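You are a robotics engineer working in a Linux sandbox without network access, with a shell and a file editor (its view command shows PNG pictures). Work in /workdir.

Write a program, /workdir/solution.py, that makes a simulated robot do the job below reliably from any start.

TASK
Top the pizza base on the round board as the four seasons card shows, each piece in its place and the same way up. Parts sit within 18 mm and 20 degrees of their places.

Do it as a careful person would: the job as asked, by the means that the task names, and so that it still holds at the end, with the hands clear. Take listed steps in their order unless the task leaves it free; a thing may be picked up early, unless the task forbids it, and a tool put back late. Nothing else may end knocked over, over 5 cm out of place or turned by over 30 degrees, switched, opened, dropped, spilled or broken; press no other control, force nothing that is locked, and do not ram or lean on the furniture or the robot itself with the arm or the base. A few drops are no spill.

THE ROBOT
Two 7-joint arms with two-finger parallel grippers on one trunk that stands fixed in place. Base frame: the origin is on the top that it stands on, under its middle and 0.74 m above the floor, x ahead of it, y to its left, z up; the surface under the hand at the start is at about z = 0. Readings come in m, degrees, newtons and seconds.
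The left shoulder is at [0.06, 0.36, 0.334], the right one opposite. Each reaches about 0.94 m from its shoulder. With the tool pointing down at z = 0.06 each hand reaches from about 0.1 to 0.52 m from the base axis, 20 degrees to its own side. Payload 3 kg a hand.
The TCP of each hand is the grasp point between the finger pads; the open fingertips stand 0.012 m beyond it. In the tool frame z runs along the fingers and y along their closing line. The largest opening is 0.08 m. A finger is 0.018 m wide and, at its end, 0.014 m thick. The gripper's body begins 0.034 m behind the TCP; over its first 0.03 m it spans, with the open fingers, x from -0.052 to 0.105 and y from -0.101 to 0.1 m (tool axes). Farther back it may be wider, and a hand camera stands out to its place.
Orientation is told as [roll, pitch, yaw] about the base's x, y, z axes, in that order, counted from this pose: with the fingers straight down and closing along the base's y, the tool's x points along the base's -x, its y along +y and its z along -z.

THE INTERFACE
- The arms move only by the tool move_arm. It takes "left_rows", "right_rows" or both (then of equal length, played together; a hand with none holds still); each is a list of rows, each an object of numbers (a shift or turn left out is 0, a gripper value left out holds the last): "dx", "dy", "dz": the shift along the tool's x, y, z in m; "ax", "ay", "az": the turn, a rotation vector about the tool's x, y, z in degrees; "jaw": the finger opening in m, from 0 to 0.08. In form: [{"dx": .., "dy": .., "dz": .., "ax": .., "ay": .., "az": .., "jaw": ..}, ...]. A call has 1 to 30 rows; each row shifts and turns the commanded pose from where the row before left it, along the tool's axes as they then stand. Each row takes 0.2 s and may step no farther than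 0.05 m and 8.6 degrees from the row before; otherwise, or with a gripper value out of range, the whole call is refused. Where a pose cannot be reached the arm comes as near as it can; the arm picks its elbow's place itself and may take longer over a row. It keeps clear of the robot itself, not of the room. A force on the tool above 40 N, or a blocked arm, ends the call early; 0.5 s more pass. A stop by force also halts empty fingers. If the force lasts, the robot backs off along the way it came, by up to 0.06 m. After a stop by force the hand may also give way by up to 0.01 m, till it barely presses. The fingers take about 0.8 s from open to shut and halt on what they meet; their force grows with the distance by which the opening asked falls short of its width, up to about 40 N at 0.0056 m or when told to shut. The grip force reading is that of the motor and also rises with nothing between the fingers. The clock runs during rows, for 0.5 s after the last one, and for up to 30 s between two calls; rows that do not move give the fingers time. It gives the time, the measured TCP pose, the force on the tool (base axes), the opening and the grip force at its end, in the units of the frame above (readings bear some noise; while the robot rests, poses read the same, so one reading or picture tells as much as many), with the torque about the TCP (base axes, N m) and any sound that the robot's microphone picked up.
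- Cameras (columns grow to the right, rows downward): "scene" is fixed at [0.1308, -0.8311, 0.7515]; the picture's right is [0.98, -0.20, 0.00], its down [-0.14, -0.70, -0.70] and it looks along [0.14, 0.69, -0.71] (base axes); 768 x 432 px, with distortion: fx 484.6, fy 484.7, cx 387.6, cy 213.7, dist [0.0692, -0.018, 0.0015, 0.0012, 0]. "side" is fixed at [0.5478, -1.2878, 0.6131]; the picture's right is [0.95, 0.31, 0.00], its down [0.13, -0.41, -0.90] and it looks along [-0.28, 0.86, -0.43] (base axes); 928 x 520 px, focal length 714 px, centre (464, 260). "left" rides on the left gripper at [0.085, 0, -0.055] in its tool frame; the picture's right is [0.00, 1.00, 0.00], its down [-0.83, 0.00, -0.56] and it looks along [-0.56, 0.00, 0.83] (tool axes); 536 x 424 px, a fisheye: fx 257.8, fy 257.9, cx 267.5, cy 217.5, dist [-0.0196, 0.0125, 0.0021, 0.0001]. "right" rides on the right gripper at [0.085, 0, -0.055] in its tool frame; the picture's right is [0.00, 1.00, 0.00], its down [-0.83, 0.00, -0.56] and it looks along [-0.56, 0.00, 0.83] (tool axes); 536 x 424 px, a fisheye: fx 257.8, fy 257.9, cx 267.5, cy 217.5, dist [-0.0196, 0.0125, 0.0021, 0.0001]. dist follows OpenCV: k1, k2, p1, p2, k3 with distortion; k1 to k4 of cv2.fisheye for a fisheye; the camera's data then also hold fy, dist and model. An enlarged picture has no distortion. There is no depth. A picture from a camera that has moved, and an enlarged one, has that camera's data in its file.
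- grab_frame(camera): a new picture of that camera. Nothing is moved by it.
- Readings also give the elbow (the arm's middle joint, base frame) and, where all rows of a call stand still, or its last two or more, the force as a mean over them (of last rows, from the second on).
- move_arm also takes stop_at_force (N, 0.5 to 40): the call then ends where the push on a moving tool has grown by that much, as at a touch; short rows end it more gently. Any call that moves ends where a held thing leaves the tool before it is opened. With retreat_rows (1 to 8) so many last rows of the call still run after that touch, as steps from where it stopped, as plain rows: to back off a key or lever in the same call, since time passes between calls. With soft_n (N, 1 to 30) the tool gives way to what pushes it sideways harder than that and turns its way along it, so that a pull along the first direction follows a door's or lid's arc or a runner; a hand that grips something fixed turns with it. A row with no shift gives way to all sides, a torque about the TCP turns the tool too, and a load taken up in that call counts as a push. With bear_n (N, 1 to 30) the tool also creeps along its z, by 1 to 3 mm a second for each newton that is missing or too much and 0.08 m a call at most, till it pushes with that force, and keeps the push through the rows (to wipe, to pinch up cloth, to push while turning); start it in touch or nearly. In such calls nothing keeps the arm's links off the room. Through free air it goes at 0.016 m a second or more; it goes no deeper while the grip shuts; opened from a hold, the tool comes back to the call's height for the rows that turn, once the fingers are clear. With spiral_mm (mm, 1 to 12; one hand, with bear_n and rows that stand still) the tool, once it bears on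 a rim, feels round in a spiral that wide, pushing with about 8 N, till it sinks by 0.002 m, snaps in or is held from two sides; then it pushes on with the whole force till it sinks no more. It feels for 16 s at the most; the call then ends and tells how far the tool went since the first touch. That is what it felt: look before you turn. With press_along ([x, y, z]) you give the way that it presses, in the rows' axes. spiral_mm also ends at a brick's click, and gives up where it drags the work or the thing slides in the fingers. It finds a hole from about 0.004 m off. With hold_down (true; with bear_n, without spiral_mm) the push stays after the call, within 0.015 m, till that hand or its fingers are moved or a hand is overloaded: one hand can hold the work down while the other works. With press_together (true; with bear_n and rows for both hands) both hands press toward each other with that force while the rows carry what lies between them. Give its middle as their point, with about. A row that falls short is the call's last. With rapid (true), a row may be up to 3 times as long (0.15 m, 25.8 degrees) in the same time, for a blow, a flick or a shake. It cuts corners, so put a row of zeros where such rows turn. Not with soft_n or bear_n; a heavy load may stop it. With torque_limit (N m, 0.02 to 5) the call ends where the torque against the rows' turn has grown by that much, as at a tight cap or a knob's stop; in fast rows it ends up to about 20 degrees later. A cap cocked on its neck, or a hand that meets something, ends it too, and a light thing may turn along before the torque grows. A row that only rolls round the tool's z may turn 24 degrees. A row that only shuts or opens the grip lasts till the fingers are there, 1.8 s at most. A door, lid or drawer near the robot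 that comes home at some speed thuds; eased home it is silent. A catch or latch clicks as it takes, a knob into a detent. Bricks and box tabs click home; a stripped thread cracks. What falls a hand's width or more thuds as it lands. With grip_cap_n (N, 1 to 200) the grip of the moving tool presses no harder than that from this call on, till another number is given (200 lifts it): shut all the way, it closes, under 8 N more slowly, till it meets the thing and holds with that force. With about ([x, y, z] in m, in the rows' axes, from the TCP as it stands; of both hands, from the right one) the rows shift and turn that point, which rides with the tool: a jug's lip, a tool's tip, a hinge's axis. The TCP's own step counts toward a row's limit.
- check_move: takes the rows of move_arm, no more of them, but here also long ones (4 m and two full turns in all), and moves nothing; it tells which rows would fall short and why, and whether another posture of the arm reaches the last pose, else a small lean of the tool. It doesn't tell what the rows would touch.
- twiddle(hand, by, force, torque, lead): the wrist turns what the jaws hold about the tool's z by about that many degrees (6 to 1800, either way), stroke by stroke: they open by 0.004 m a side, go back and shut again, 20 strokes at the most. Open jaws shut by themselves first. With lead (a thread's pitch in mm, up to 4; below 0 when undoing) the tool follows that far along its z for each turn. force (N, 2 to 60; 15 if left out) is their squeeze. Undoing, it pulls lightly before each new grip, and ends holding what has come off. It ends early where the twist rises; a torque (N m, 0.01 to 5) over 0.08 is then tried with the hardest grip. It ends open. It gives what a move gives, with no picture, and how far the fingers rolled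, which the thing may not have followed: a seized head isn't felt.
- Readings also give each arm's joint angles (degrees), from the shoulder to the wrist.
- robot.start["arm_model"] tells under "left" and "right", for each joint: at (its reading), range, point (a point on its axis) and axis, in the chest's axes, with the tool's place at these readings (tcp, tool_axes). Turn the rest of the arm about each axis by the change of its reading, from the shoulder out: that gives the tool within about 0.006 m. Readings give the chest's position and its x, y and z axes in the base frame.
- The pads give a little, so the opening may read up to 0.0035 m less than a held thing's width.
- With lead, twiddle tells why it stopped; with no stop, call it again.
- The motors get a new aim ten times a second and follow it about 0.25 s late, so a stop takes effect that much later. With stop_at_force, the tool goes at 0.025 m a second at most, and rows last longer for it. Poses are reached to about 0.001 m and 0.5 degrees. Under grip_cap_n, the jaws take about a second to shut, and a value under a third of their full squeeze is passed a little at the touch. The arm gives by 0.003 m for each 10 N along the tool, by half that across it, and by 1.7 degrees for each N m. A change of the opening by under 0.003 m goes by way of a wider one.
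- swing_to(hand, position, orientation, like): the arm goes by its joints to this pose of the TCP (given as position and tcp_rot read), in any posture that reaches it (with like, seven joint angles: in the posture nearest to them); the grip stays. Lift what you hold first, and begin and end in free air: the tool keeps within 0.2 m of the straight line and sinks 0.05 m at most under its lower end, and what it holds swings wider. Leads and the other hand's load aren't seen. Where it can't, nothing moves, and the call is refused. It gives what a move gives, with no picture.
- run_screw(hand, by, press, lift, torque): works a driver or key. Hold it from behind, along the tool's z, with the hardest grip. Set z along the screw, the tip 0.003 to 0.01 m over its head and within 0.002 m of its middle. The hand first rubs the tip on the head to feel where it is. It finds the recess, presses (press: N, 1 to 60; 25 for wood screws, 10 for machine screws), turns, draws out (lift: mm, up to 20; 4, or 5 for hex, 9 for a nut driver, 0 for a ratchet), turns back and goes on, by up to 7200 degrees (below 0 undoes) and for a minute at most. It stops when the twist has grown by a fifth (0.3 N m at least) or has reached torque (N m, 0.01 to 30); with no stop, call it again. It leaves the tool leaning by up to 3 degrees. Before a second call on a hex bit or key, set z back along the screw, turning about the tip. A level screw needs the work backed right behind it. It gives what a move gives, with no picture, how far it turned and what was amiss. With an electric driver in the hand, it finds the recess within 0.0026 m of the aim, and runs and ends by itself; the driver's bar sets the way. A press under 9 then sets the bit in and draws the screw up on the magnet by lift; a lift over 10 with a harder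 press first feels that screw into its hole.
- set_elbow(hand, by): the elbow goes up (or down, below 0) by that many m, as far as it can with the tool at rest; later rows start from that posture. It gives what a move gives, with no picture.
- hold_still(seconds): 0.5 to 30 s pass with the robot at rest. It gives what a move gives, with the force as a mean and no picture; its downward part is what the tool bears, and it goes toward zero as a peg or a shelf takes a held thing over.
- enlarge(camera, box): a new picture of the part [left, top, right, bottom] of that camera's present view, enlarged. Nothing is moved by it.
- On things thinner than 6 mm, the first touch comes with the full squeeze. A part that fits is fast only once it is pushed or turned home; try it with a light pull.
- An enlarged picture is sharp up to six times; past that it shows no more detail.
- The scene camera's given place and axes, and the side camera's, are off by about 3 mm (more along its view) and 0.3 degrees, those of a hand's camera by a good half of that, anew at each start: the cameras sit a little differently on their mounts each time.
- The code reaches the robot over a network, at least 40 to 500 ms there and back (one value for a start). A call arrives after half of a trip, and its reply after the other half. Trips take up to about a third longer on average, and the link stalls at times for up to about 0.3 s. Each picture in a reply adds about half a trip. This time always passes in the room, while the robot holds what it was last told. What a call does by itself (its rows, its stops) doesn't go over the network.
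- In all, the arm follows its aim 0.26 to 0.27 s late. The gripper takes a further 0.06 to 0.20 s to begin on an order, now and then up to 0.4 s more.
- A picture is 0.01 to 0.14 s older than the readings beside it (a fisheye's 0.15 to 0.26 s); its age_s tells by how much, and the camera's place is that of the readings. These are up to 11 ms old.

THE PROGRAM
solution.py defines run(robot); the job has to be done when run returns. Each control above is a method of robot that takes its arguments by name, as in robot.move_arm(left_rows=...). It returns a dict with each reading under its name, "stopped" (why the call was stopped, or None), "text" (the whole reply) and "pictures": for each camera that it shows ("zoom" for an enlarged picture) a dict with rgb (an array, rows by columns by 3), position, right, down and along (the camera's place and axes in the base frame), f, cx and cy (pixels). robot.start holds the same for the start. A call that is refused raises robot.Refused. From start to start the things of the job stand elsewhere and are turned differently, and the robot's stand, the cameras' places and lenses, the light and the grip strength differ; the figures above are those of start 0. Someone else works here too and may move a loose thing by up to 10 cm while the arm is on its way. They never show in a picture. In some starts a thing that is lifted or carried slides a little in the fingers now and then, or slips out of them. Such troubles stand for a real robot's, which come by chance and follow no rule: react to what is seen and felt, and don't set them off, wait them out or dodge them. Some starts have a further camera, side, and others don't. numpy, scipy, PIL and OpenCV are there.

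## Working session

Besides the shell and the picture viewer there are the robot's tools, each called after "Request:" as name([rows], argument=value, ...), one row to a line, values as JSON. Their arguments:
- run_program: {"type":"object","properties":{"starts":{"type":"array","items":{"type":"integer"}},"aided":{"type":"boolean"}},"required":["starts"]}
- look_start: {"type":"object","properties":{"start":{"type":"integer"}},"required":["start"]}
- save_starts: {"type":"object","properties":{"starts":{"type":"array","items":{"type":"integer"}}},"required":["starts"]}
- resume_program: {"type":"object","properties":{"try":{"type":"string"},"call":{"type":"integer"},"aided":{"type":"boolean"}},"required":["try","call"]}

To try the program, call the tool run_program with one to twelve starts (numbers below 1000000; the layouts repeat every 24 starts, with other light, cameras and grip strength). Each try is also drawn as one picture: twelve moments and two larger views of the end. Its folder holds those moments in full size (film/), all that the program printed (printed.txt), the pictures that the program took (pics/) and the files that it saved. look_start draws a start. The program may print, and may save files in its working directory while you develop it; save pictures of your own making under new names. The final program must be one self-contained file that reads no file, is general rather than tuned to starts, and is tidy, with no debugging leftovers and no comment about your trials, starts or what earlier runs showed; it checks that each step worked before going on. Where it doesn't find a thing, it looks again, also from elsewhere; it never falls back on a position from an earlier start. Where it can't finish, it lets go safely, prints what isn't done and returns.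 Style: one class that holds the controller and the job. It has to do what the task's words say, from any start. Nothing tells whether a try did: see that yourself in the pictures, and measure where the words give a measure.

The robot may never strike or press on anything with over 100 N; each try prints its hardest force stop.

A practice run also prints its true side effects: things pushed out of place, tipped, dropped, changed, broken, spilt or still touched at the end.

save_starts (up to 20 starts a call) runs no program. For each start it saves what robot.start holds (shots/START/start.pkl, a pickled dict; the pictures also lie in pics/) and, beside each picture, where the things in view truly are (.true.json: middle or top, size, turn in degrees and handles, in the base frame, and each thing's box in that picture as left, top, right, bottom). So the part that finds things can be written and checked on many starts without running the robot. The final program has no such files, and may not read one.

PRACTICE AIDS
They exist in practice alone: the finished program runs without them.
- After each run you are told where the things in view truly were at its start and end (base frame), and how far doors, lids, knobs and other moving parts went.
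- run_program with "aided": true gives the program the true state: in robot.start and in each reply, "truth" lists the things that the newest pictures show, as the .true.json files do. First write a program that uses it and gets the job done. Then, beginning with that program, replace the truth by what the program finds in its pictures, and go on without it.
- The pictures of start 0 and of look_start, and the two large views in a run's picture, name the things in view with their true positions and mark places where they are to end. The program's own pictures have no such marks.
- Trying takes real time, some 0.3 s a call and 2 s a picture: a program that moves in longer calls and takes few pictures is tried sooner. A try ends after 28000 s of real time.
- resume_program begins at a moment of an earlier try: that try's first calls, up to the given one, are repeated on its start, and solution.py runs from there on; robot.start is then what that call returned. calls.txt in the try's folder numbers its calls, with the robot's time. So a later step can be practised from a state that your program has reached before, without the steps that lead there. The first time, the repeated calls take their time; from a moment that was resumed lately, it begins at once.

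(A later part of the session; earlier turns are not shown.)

```bash
cd /workdir; cat src/a_head.py src/b_geom.py src/c_pizza.py src/d_card.py
```

```text
"""Top a pizza base as the card behind it shows.

Lengths are in metres and angles in degrees, in the robot's base frame. A hand's pose is
(x, y, z, yaw, lean), where a positive lean tips the hand's top away from its camera.
"""
from contextlib import suppress
from types import SimpleNamespace as Record

import cv2
import numpy as np
from scipy.optimize import least_squares
from scipy.spatial.transform import Rotation


class PizzaTopper:
    """Reads the card, finds the pizza and the toppings, and lays them one by one."""

    # The toppings in the card's order: half length, half width and height; how far above its foot
    # the fingertips may end, and their squeeze in newtons. Cheese and sausage crush easily.
    KINDS = {
        "mozzarella": Record(long=0.0185, short=0.0185, height=0.013, hold=0.002, squeeze=1),
        "sausage": Record(long=0.015, short=0.015, height=0.012, hold=0.004, squeeze=3),
        "olive": Record(long=0.0125, short=0.0095, height=0.018, hold=0.0055, squeeze=7),
        "mushroom": Record(long=0.016, short=0.016, height=0.016, hold=0.0055, squeeze=7),
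        "tomato": Record(long=0.015, short=0.015, height=0.017, hold=0.003, squeeze=7),
    }

    # How they look from above, by kind and by whether they lie upside down. The outline is that of an
    # ellipsoid with its middle at the height `waist` and the half height `bulge`, and has at least
    # the sharpness `edge`. Redness, yellowness and lightness, less the dough's, are `tones` +- `spread`.
    LOOKS = {
        ("mozzarella", False): Record(waist=0.0095, bulge=0.007, edge=1.55,
                                      tones=(-0.11, -0.21, 0.0), spread=(0.14, 0.15, 0.75)),
        ("sausage", False): Record(waist=0.012, bulge=0.0, edge=2.2,
                                   tones=(0.36, -0.13, -0.45), spread=(0.34, 0.17, 0.7)),
        ("olive", False): Record(waist=0.009, bulge=0.009, edge=2.4,
                                 tones=(0.03, -0.3, -1.45), spread=(0.2, 0.2, 0.7)),
        ("mushroom", False): Record(waist=0.009, bulge=0.011, edge=1.9,
                                    tones=(0.06, -0.07, -0.5), spread=(0.18, 0.2, 0.85)),
        ("mushroom", True): Record(waist=0.009, bulge=0.011, edge=1.8,
                                   tones=(0.05, -0.01, -0.35), spread=(0.18, 0.19, 0.8)),
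        ("tomato", False): Record(waist=0.005, bulge=0.011, edge=2.2,
                                  tones=(0.83, 0.37, -0.6), spread=(0.3, 0.35, 0.75)),
        ("tomato", True): Record(waist=0.016, bulge=0.0, edge=2.1,
                                 tones=(0.6, 0.28, -0.4), spread=(0.55, 0.6, 0.8)),
    }

    # The pizza on its board, and the trays.
    SAUCE_RADIUS, RIM_FOOT, RIM_RADIUS, BOARD_RADIUS = 0.114, 0.112, 0.140, 0.150
    STRIP_HALF_WIDTH = 0.004
    TRAY_HALF_SIZE = (0.134, 0.068)
    TRAY_Z, BOARD_Z, SAUCE_Z, STRIP_Z, RIM_Z = 0.008, 0.012, 0.020, 0.0255, 0.0315

    # The hand: fingertips beyond the TCP, a finger's section, and points as ahead, left and up from the TCP.
    TIP, FINGER_WIDTH, FINGER_THICKNESS = 0.012, 0.018, 0.014
    CAMERA = np.array([-0.085, 0.0, 0.055])
    BODY = np.array([(x, y, z) for x, z in ((-0.024, 0.034), (0.024, 0.034), (0.035, 0.1))
                     for y in (-0.102, -0.05, 0.05, 0.102)]
                    + [(x, y, 0.042) for x in (-0.105, -0.07, 0.052) for y in (-0.02, 0.02)] + [(0.06, 0, 0.26)])
    # The arm: the wrist's axis lies this far behind the TCP and this far to the shoulder's side.
    WRIST_BACK, WRIST_ASIDE = 0.207, 0.088
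    FOLDED, STRETCHED = 0.222, 0.69       # the comfortable range from shoulder to wrist
    SHOULDERS = {"left": np.array([0.06, 0.36, 0.334]), "right": np.array([0.06, -0.36, 0.334])}
    SIDES, OTHER = {"left": 1, "right": -1}, {"left": "right", "right": "left"}
    # The robot's own uprights, the two arm bases and the stand between them: x, y, radius.
    UPRIGHTS = np.array([(0.06, 0.36, 0.075), (0.06, -0.36, 0.075), (0.03, 0.0, 0.06)])

    CARRY_Z, CLOSE_LOOK_Z, WIDE_LOOK_Z, PARK_Z = 0.072, 0.11, 0.20, 0.27
    HANDOVER = np.array([0.34, -0.04, 0.18])      # where the hands meet to turn a piece over
    # The task allows 18 mm and 20 degrees; a piece that uses more than a share of that is laid again.
    ALLOWED_SHIFT, ALLOWED_TURN, GOOD_SHARE = 0.018, 20, 0.55
    TRIES_PER_PLACE = 10

    class Setback(Exception):
        """A step did not work; the job can go on after a new look."""

    def __init__(self, robot):
        self.robot = robot
        self.state = robot.start
        self.aim = {hand: self.measured_pose(hand) for hand in self.SHOULDERS}
        self.pizza = None       # its middle, and the direction of the strip that points to the card
        self.card = None        # a point on its face, and the face's normal
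        self.trays = {}         # by the hand on whose side each lies
        self.places = []
        self.pieces = []
        self.grips = []         # where and how the fingers have been already
        self.dough = {}         # its tones, as each hand's camera shows them
        self.hand = "left"      # the one at work
        self.held = None        # the plan of the piece in the fingers
        self.inspected = False

    # ------------------------------------------------------------------ geometry

    @staticmethod
    def turn(angle):
        c, s = np.cos(np.radians(angle)), np.sin(np.radians(angle))
        return np.array([[c, -s], [s, c]])

    @staticmethod
    def wrap(angle, period=180):
        return (angle + period / 2) % period - period / 2

    @staticmethod
    def at_height(xy, z):
        xy = np.asarray(xy, float)
        return np.concatenate([xy, np.broadcast_to(z, xy.shape[:-1])[..., None]], -1)

    @staticmethod
    def tool_axes(yaw, pitch=0.0, roll=0.0):
        turned = Rotation.from_euler("xyz", [roll, pitch, yaw], degrees=True)
        return turned.as_matrix() @ np.diag([-1.0, 1.0, -1.0])

    @staticmethod
    def camera_axes(picture):
        return np.array([picture["right"], picture["down"], picture["along"]], float)

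    def project(self, picture, points):
        """The pixels of these points, and whether each is in clear view."""
        x, y, z = np.moveaxis((points - picture["position"]) @ self.camera_axes(picture).T, -1, 0)
        seen = z > 0.01
        z = np.maximum(z, 0.01)
        a, b = x / z, y / z
        k = picture.get("dist")
        if picture.get("model") == "fisheye":
            r = np.hypot(a, b) + 1e-9
            t = np.arctan(r)
            between = picture.get("between_fingers", 0.0)
            seen &= (t < 1.05) & (b < np.where(np.abs(a) < between, 0.5, 0.22 if between else 0.1))
            scale = t * np.polyval([k[3], k[2], k[1], k[0], 1], t * t) / r
            a, b = a * scale, b * scale
        elif k is not None:
            r2 = a * a + b * b
            seen &= r2 < 1.5
            scale = np.polyval([k[4], k[1], k[0], 1], r2)
            a, b = (a * scale + 2 * k[2] * a * b + k[3] * (r2 + 2 * a * a),
                    b * scale + 2 * k[3] * a * b + k[2] * (r2 + 2 * b * b))
        u, v = picture["f"] * a + picture["cx"], picture.get("fy", picture["f"]) * b + picture["cy"]
        rows, columns = picture["rgb"].shape[:2]
        seen &= (u >= 1) & (u < columns - 2) & (v >= 1) & (v < rows - 2)
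        return u.astype(np.float32), v.astype(np.float32), seen

    def sample(self, picture, points):
        """The colours at a two-dimensional array of points, and whether each is in view."""
        u, v, seen = self.project(picture, points)
        colours = cv2.remap(picture["rgb"].astype(np.float32), u, v, cv2.INTER_LINEAR,
                            borderMode=cv2.BORDER_REPLICATE)
        return colours, seen

    @staticmethod
    def grid(x_range, y_range, step):
        return np.stack(np.meshgrid(np.arange(*x_range, step), np.arange(*y_range, step), indexing="ij"), -1)

    @staticmethod
    def tones(colours):
        """Redness, yellowness and lightness, as logarithms, so that shade changes only the last."""
        r, g, b = np.moveaxis(np.log(colours + 8.0), -1, 0)
        return np.stack([r - g, g - b, (r + g) / 2], -1)

    @staticmethod
    def nearest_point(origins, directions):
        """Where these rays come closest to each other."""
        across = [np.eye(3) - np.outer(d, d) / (d @ d) for d in directions]
        return np.linalg.solve(sum(across), sum(m @ o for m, o in zip(across, origins)))

    # ------------------------------------------------------------------ seeing the pizza and the trays

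    def spot_pizza(self, picture):
        """Search a whole picture for a red disc with a pale rim and a cross of dough."""
        step = 0.004
        ground = self.grid((0.0, 0.72), (-0.8, 0.8), step)
        colours, seen = self.sample(picture, self.at_height(ground, self.SAUCE_Z))
        red = ((self.tones(colours)[..., 0] > 0.45) & seen).astype(np.float32)
        radius = np.linalg.norm(self.grid((-0.14, 0.142), (-0.14, 0.142), step), axis=-1)
        disc, ring = radius < 0.108, (radius > 0.122) & (radius < 0.14)
        fit = cv2.filter2D(red, -1, (disc / disc.sum() - ring / ring.sum()).astype(np.float32),
                           borderType=cv2.BORDER_CONSTANT)
        for _ in range(3):
            best = np.unravel_index(fit.argmax(), fit.shape)
            if fit[best] < 0.3:
                break
            for angle in sorted(range(-40, 50, 10), key=abs):
                pizza = self.fit_cross(picture, Record(xy=ground[best], angle=angle))
                if pizza and pizza.support >= 32 and np.linalg.norm(pizza.xy - ground[best]) < 0.02:
                    return pizza
            fit[np.linalg.norm(ground - ground[best], axis=-1) < 0.1] = 0
        return None

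    def fit_cross(self, picture, guess):
        """Refine the pizza's pose on its dough strips; None if they are not near the guess."""
        xy, angle = np.array(guess.xy, float), float(guess.angle)
        along = np.tile(np.r_[-0.102:-0.011:0.005, 0.012:0.103:0.005], 2)
        across = np.arange(-0.020, 0.0201, 0.0005)
        flank = 14
        second = np.arange(len(along)) >= len(along) // 2
        for tolerance in (0.006, 0.003, 0.002):
            ahead, left = self.turn(angle).T
            way = np.where(second[:, None], left, ahead)
            side = np.where(second[:, None], -ahead, left)
            points = xy + (along[:, None] * way)[:, None] + across[:, None] * side[:, None]
            colours, seen = self.sample(picture, self.at_height(points, self.STRIP_Z - 0.002))
            redness = cv2.blur(self.tones(colours)[..., 0], (7, 1))
            before, middle, after = redness[:, :-2 * flank], redness[:, flank:-flank], redness[:, 2 * flank:]
            ridge = np.minimum(before, after) - middle
            ridge[(middle > 0.55) | ~seen[:, :-2 * flank] | ~seen[:, 2 * flank:]] = 0
            found = ridge.max(1) > 0.15
            weight = np.maximum(ridge - 0.6 * ridge.max(1, keepdims=True), 0) + 1e-9
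            offset = weight @ across[flank:-flank] / weight.sum(1)
            if min(found[second].sum(), found[~second].sum()) < 6:
                return None
            model = np.c_[side, along][found]
            fit = least_squares(lambda p: model @ p - offset[found], np.zeros(3), jac=lambda p: model,
                                loss="cauchy", f_scale=tolerance / 2)
            xy, angle = xy + fit.x[:2], angle + np.degrees(fit.x[2])
            found[found] = np.abs(fit.fun) < tolerance
        if min(found[second].sum(), found[~second].sum()) < 6:
            return None
        dough = self.tones(colours)[np.arange(len(along)), flank + ridge.argmax(1)]
        return Record(xy=xy, angle=angle, support=int(found.sum()), dough=np.median(dough[found], axis=0))

    def spot_tray(self, picture):
        """Search a picture for a rectangle of a tray's size that is lighter than what is round it."""
        step = 0.002
        ground = picture["position"][:2] + self.grid((-0.1, 0.36), (-0.2, 0.2), step)
        colours, seen = self.sample(picture, self.at_height(ground, self.TRAY_Z))
        lightness = self.tones(colours)[..., 2]
        inflow = -sum(np.gradient(np.clip(np.gradient(lightness, axis=k), -0.12, 0.12) * seen, axis=k) for k in (0, 1))
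        around = self.grid((-0.152, 0.153), (-0.152, 0.153), step)
        tray = Record(support=0.0)
        for angle in range(-44, 45, 2):
            inside = np.float32((np.abs(around @ self.turn(angle)) < self.TRAY_HALF_SIZE).all(-1))
            fit = cv2.filter2D(np.float32(inflow), -1, inside, borderType=cv2.BORDER_CONSTANT)
            if fit.max() > tray.support:
                tray = Record(xy=ground[np.unravel_index(fit.argmax(), fit.shape)], angle=angle, support=fit.max())
        return tray if tray.support > 20 else None

    # ------------------------------------------------------------------ seeing the card

    def spot_drawing(self, picture):
        """Find the card's pizza drawing. Gives a function from the drawing's coordinates
        (right and up, in radii of its sauce) to the directions in which they are seen."""
        step = 1 / 300
        plane = self.grid((-1.1, 0.4), (-1.2, 1.2), step)[..., ::-1]
        axes = self.camera_axes(picture)
        colours, seen = self.sample(picture, picture["position"] + self.at_height(plane, 1.0) @ axes)
        red = ((self.tones(colours)[..., 0] > 0.55) & seen).astype(np.uint8)
        count, discs, stats, _ = cv2.connectedComponentsWithStats(
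            cv2.morphologyEx(red, cv2.MORPH_CLOSE, np.ones((17, 17), np.uint8)))
        for label in 1 + np.argsort(-stats[1:, cv2.CC_STAT_AREA])[:3]:
            outlines = cv2.findContours(red * (discs == label), cv2.RETR_EXTERNAL, cv2.CHAIN_APPROX_NONE)[0]
            quarters = [o[:, 0] for o in sorted(outlines, key=cv2.contourArea)[-4:] if cv2.contourArea(o) > 1200]
            if len(quarters) < 4:
                continue
            quarters = [plane[q[:, 1], q[:, 0]] for q in quarters]
            middles = np.array([q.mean(0) for q in quarters])
            sight = self.at_height(middles.mean(0), 1.0) @ axes
            if sight[2] < 0:
                landing = picture["position"] + sight * (self.SAUCE_Z - picture["position"][2]) / sight[2]
                if np.linalg.norm(landing[:2] - self.pizza.xy) < self.SAUCE_RADIUS:
                    continue
            # The hand camera shows the card upside down.
            signs = np.sign(middles - middles.mean(0)) * (-1, 1)
            if len({tuple(s) for s in signs}) < 4:
                continue
            first = cv2.getPerspectiveTransform(np.float32(middles), np.float32(signs * 0.44))
            outline = self.at_height(np.concatenate(quarters), 1.0)

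            def misfit(p):
                mapped = outline @ np.append(p, 1).reshape(3, 3).T
                mapped = mapped[:, :2] / mapped[:, 2:]
                return np.minimum(1 - np.linalg.norm(mapped, axis=1), np.abs(mapped).min(1) - 0.035)

            fit = least_squares(misfit, first.ravel()[:8], loss="soft_l1", f_scale=0.01)
            if np.mean(np.abs(fit.fun) < 0.025) > 0.85:
                back = np.linalg.inv(np.append(fit.x, 1).reshape(3, 3))
                return lambda points: self.at_height(points, 1.0) @ back.T @ axes
        return None

    def read_drawing(self, picture, sight):
        """The toppings drawn on the card: kind, place (up and left, in radii) and direction."""
        step = 0.01
        sheet = self.grid((-1.0, 1.001), (-1.0, 1.001), step)
        directions = sight(sheet)
        directions /= np.linalg.norm(directions, axis=-1, keepdims=True)
        colours, seen = self.sample(picture, picture["position"] + directions)
        inside = (np.linalg.norm(sheet, axis=-1) < 0.96) & (np.abs(sheet).min(-1) > 0.07)
        if not seen[inside].all():
            return []
        tones = self.tones(colours)
        sauce = np.median(tones[inside], axis=0)
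        drawn = (np.linalg.norm((tones - sauce)[..., :2], axis=-1) > 0.29 * sauce[0]) & inside
        drawn = cv2.morphologyEx(drawn.astype(np.uint8), cv2.MORPH_OPEN, np.ones((7, 7), np.uint8))
        count, labels = cv2.connectedComponents(drawn)
        marks = []
        for label in range(1, count):
            points, shade = sheet[labels == label], tones[labels == label]
            size = np.sqrt(len(points) / np.pi) * step
            if size < 0.06:
                continue
            middle = points.mean(0)
            radius = np.linalg.norm(points - middle, axis=1) / size
            redness, yellowness, lightness = np.median(shade[radius < 0.7], axis=0) - (0, sauce[1], sauce[2])
            ringed = shade[radius < 0.25, 2].mean() - shade[(radius > 0.4) & (radius < 0.6), 2].mean()
            if ringed > 0.3:
                kind = "mushroom"
            elif lightness < -0.15:
                kind = "olive"
            elif yellowness > 0.12:
                kind = "tomato"
            else:
                kind = "sausage" if redness > 0.22 * sauce[0] else "mozzarella"
            right, up = np.linalg.eigh(np.cov(points.T))[1][:, 1]
            marks.append(Record(kind=kind, spot=np.array([middle[1], -middle[0]]),
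                                angle=np.degrees(np.arctan2(-right, up))))
        return marks

    @staticmethod
    def same_reading(first, second):
        return 0 < len(first) == len(second) and all(
            any(a.kind == b.kind and np.linalg.norm(a.spot - b.spot) < 0.04 for b in second) for a in first)
```

```bash
cd /workdir; cat src/e_pieces.py src/f_motion.py
```

```text
    # ------------------------------------------------------------------ seeing the pieces

    def find_rounds(self, picture):
        """Points behind which the picture shows a closed outline of about a topping's size."""
        x, y, reach = picture["position"] + (0, 0, 0.02)
        ground = self.at_height(self.grid((x - reach, x + reach), (y - reach, y + reach), 0.001), 0.022)
        colours, seen = self.sample(picture, ground)
        tones = cv2.GaussianBlur(self.tones(colours), (0, 0), 1.0)
        slopes = np.stack([cv2.Sobel(tones, -1, *order, scale=1 / 8) for order in ((0, 1), (1, 0))], -1)
        radii, angles = range(10, 21, 2), range(0, 180, 15)
        rings = np.zeros((len(radii), *seen.shape), np.float32)
        for angle in angles:
            axes = np.float32(self.turn(angle))
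            across, along = np.moveaxis(np.linalg.norm(slopes @ axes, axis=2), -1, 0)
            edge = cv2.dilate((across - 0.5 * along) * seen, np.ones((3, 3), np.uint8))
            edge = np.log(np.clip(edge, 0.015, 0.4) / 0.015)
            for ring, radius in zip(rings, radii):
                shift = np.rint(radius * axes[:, 0]).astype(int)
                ring += np.roll(edge, shift, (0, 1)) + np.roll(edge, -shift, (0, 1))
        score = cv2.GaussianBlur(rings.max(0) / (2 * len(angles)), (0, 0), 1.0)
        return ground[(score == cv2.dilate(score, np.ones((17, 17), np.uint8))) & (score > 0.8) & seen]

    def fit_outline(self, picture, point, kind, look):
        """Slide a topping's outline over the picture near a point, to where the tones change
        most across it and least along it."""
        shape, camera = self.KINDS[kind], picture["position"]
        slope = (point - camera)[:2] / (camera[2] - point[2])
        floor = self.floor_under(point[:2])
        fit = Record(xy=camera[:2] + slope * (camera[2] - floor - look.waist), angle=0.0, floor=floor)
        normals, tangents = np.moveaxis([self.turn(angle) for angle in range(0, 360, 12)], -1, 0)
        probes = 0.0012 * np.array([normals, -normals, tangents, -tangents])
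        for reach, turns in ((0.0075, np.arange(0, 180, 30)), (0.0025, np.arange(-24, 25, 4))):
            middles = fit.xy + self.grid((-reach, reach * 1.1), (-reach, reach * 1.1), reach / 5).reshape(-1, 2)
            fit.sharpness = -1.0
            for angle in fit.angle + turns if shape.long > shape.short else [0.0]:
                axes = self.turn(angle) * (shape.long, shape.short)
                outline = normals @ (axes @ axes.T + look.bulge ** 2 * np.outer(slope, slope))
                outline /= np.sqrt((outline * normals).sum(1, keepdims=True))
                points = middles[:, None] + (outline + probes).reshape(-1, 2)
                colours, seen = self.sample(picture, self.at_height(points, floor + look.waist))
                outer, inner, ahead, behind = np.split(self.tones(colours), 4, axis=1)
                edge = np.linalg.norm(outer - inner, axis=-1) - np.linalg.norm(ahead - behind, axis=-1)
                sharpness = np.log(np.maximum(edge, 0.02) / 0.02).mean(1)
                best = sharpness.argmax()
                if sharpness[best] > fit.sharpness:
                    fit.xy, fit.angle, fit.sharpness = middles[best], self.wrap(angle), sharpness[best]
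                    fit.whole = seen[best].mean() > 0.8
        return fit

    def read_face(self, picture, middle, size):
        """What a round top shows: its tones and how blotchy they are; how strongly specks, a light
        boss or a dark hole stand out; and how rough it is near its rim, next to near its middle."""
        def tones_at(points):
            tones = self.tones(self.sample(picture, middle + self.at_height(points, 0.0))[0])
            return tones, tones[..., 2] - tones[..., 0] / 2

        patch = self.grid((-0.018, 0.0181), (-0.018, 0.0181), 0.0006)
        radius = np.linalg.norm(patch, axis=-1)
        tones, green = tones_at(patch)
        face = Record(tones=np.median(tones[radius < 0.75 * size], axis=0))
        face.blotches = np.percentile(np.linalg.norm((tones - face.tones)[radius < 0.85 * size, :2], axis=-1), 90)
        fine = cv2.GaussianBlur(green, (0, 0), 1.2) - cv2.GaussianBlur(green, (0, 0), 3.5)
        peaks = fine[(fine == cv2.dilate(fine, np.ones((3, 3), np.uint8))) & (radius < 0.0115)]
        face.specks = np.sort(np.r_[peaks, np.zeros(6)])[-6]
        dot, ring = radius < 0.003, (radius > 0.006) & (radius < 0.009)
        coarse = cv2.filter2D(tones[..., 2], -1, np.float32(dot / dot.sum() - ring / ring.sum()))
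        face.boss, face.hole = coarse[radius < 0.008].max(), -coarse[radius < 0.005].min()

        def roughness(radii, step):
            green = tones_at(np.array([np.outer(radii, self.turn(angle)[0]) for angle in range(0, 360, 12)]))[1]
            return np.abs(green - (np.roll(green, step, 0) + np.roll(green, -step, 0)) / 2)

        face.rough_rim = (np.median(roughness((0.010, 0.011, 0.012), 1))
                          / (roughness(np.arange(3, 8) / 1000, 2).mean() + 0.003))
        return face

    @staticmethod
    def bears_marks(face, kind, flipped):
        """Sausage has fat up to its rim, a cut tomato seeds in its middle, and a mushroom's underside
        a light stalk. Cheese and a mushroom's top are plain, and no topping has a hole."""
        if kind == "olive":
            return True
        if kind == "mushroom" and not flipped:
            return face.boss > max(0.37, face.hole) and face.blotches < 0.3
        if kind == "sausage":
            return face.specks > 0.06 and face.rough_rim > 0.4 and face.hole < 0.25 and face.blotches < 0.38
        if kind == "tomato":
            return (face.specks > 0.08 and face.rough_rim < 0.4 if flipped else face.specks < 0.1) and face.hole < 0.25
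        return face.specks < 0.06 and face.boss < 0.37 and face.hole < 0.18 and face.blotches < 0.2

    def tone_misfit(self, picture, look, tones):
        """How far tones are from a look's, in its spreads. What lies in shade looks a little warmer."""
        excess = tones - self.dough.get(picture["hand"], self.pizza.dough) - look.tones
        return (excess + np.minimum(excess[..., 2:], 0) * (0.1, 0.15, 0)) / look.spread

    def identify(self, picture, point, kind, flipped):
        """The piece of this kind that lies this way up near a point, or None.
        Less is asked of it where such a piece is known to lie."""
        look = self.LOOKS[kind, flipped]
        around = self.at_height(point[:2] + self.grid((-0.008, 0.0081), (-0.008, 0.0081), 0.002), point[2])
        tones = cv2.blur(self.tones(self.sample(picture, around)[0]), (3, 3))
        if np.percentile(np.abs(self.tone_misfit(picture, look, tones)).max(-1), 25) > 1.3:
            return None
        fit = self.fit_outline(picture, point, kind, look)
        known = any(piece.kind == kind and np.linalg.norm(piece.xy - fit.xy) < 0.012 for piece in self.pieces)
        if fit.sharpness < look.edge - 0.15 * known:
            return None
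        face = self.read_face(picture, np.r_[fit.xy, fit.floor + max(look.waist, 0.009)], self.KINDS[kind].short)
        misfit = self.tone_misfit(picture, look, face.tones)
        if np.abs(misfit).max() > 1 + 0.4 * known or not self.bears_marks(face, kind, flipped):
            return None
        return Record(kind=kind, flipped=float(flipped), merit=fit.sharpness - misfit @ misfit / 2 + 0.7 * known,
                      missed=0, tries=0, **vars(fit))

    def spot_pieces(self, picture):
        """The toppings that a picture shows whole. Of two readings of the same thing the better one counts."""
        camera, found, pieces = picture["position"], [], []
        for point in self.find_rounds(picture):
            behind_card = self.card and (point - self.card.point) @ self.card.normal < 0.01
            if not behind_card and np.linalg.norm((point - camera)[:2]) < 1.1 * (camera[2] - point[2]):
                found += [self.identify(picture, point, *look) for look in self.LOOKS]
        for piece in sorted(filter(None, found), key=lambda piece: -piece.merit):
            if all(np.linalg.norm(piece.xy - other.xy) > 0.02 for other in pieces):
                pieces.append(piece)
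        return [piece for piece in pieces if piece.whole]

    def in_plain_view(self, picture, piece):
        """Whether the picture would show a piece there whole, and not from too far aside."""
        camera = picture["position"]
        around = self.at_height(piece.xy + self.grid((-0.018, 0.02), (-0.018, 0.02), 0.018), piece.floor + 0.012)
        return bool(np.linalg.norm(piece.xy - camera[:2]) < 0.8 * (camera[2] - piece.floor)
                    and self.project(picture, around)[2].all())

    # ------------------------------------------------------------------ moving

    def measured_pose(self, hand):
        roll, pitch, yaw = self.state[hand + "_tcp_rot"]
        return np.array(self.state[hand + "_position"], float), self.tool_axes(yaw, pitch, roll)

    def pose(self, hand):
        """The commanded pose, with the yaw counted within half a turn of the arm's bearing."""
        position, axes = self.aim[hand]
        ahead, bearing = -axes[:, 0], self.bearing(hand, position)
        yaw = bearing + self.wrap(np.degrees(np.arctan2(ahead[1], ahead[0])) - bearing, 360)
        return np.array([*position, yaw, -np.degrees(np.arcsin(ahead[2]))])

    def bearing(self, hand, point):
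        dx, dy = point[:2] - self.SHOULDERS[hand][:2]
        return np.degrees(np.arctan2(dy, dx))

    def gap(self, hand):
        return self.state[hand + "_finger_gap"]

    def carries(self, hand):
        return self.held is not None and self.held.hand == hand

    def grip_force(self, hand):
        return self.state[hand + "_grip_force"]

    def feels_piece(self, plan):
        """A very light hold does not show in the force, so the opening counts as well."""
        gap = self.gap(plan.hand)
        return gap > 0.006 and (gap > plan.width - 0.007 or self.grip_force(plan.hand) > 0.9)

    def rows(self, hand, poses, step, turn_step):
        """Rows that lead straight through these poses, and where each row ends."""
        position, axes = self.aim[hand]
        rows, ends = [], []
        for pose in poses:
            shift = pose[:3] - position
            turn = Rotation.from_matrix(axes.T @ self.tool_axes(*pose[3:])).as_rotvec(degrees=True)
            count = int(np.ceil(max(np.linalg.norm(shift) / step, np.linalg.norm(turn) / turn_step) - 1e-3))
            for _ in range(count):
                rows.append(dict(zip(("dx", "dy", "dz", "ax", "ay", "az"),
                                     (np.r_[axes.T @ shift, turn] / count).tolist())))
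                position = position + shift / count
                axes = axes @ Rotation.from_rotvec(turn / count, degrees=True).as_matrix()
                ends.append((position, axes))
        return (rows, ends) if rows else ([{"dz": 0.0}], [self.aim[hand]])

    def move(self, hand, poses, step=0.04, jaw=None, rest=0, **options):
        """Go through these poses and rest for some rows; after a rest, rows count from the measured pose.
        False if the hand was stopped or fell short."""
        rows, ends = self.rows(hand, poses, step, 8)
        rows, ends = rows + [{"dz": 0.0}] * rest, ends + ends[-1:] * rest
        if jaw is not None:
            rows[0]["jaw"] = float(np.clip(jaw, 0, 0.08))
        for first in range(0, len(rows), 30):
            self.state = self.robot.move_arm(**{hand + "_rows": rows[first:first + 30]}, **options)
            self.aim[hand] = ends[first:first + 30][-1]
            if self.state["stopped"] or np.linalg.norm(self.measured_pose(hand)[0] - self.aim[hand][0]) > 0.012:
                self.aim[hand] = self.measured_pose(hand)
                return False
        if rest:
            self.aim[hand] = self.measured_pose(hand)
        return True

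    @staticmethod
    def lifted(pose, rise):
        return pose + (0, 0, rise, 0, 0)

    def stretch(self, hand, pose):
        """The distance from shoulder to wrist that this pose asks for."""
        up = -self.tool_axes(*pose[3:])[:, 2]
        span = pose[:3] + self.WRIST_BACK * up - self.SHOULDERS[hand]
        return np.hypot(span @ up, np.linalg.norm(np.cross(span, up)) - self.WRIST_ASIDE)

    def eased(self, hand, pose):
        """The pose with as much more lean as the arm needs so near its own base."""
        pose = np.array(pose, float)
        while (self.stretch(hand, pose) < self.FOLDED and pose[4] < 38
               and abs(pose[3] - self.bearing(hand, pose)) < 65):
            pose[4] += 2
        return pose

    def route(self, hand, start, goal):
        """Poses that rise, cross over and sink to the goal. Where the straight way would brush
        the card or the robot's uprights, the hand turns over the middle of the table."""
        level = max(min(start[2], goal[2]), self.CARRY_Z)
        corners = [self.lifted(pose, max(level - pose[2], 0)) for pose in (start, goal)]
        room = [self.body_room(pose) for pose in np.linspace(*corners, 12)]
        if min(room) < min(0.02, room[0], room[-1]) - 0.002:
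            corners[1:1] = [np.r_[np.clip(pose[0], 0.28, 0.42), pose[1:]] for pose in corners]
        poses = [corners[0]]
        for a, b in zip(corners, corners[1:]):
            count = int(max(np.linalg.norm((b - a)[:3]) / 0.12, abs(b - a)[3] / 90)) + 1
            poses += list(np.linspace(a, b, count + 1)[1:])
        if not self.carries(hand):
            poses = [self.eased(hand, pose) for pose in poses[:-1]] + poses[-1:]
        return poses + [goal]

    def go(self, hand, way, **options):
        """Follow the poses that `way` gives, and make sure that a carried piece came along."""
        for _ in range(3):
            arrived = self.move(hand, way(), step=0.025 if self.carries(hand) else 0.04, **options)
            if self.carries(hand) and not self.feels_piece(self.held):
                raise self.Setback(f"the {self.held.piece.kind} slipped from the fingers")
            if arrived:
                return
            # The arm may only have lagged, and a piece that shifts between the pads can be reported as lost.
            if self.state["stopped"] and "left the tool" not in self.state["stopped"]:
                break
        raise self.Setback(f"the {hand} hand did not get there: {self.state['stopped'] or 'out of reach'}")

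    def travel(self, hand, goal, **options):
        self.go(hand, lambda: self.route(hand, self.pose(hand), goal), **options)

    def park(self, hand):
        side = self.SIDES[hand]
        goal = np.array([0.33, self.pizza.xy[1] + 0.39 * side if self.pizza else 0.55 * side, self.PARK_Z, 0, 0])
        if np.linalg.norm(self.aim[hand][0] - goal[:3]) > 0.02:
            self.travel(hand, self.eased(hand, goal), jaw=0.06)

    def work_with(self, hand):
        self.park(self.OTHER[hand])
        self.hand = hand
```

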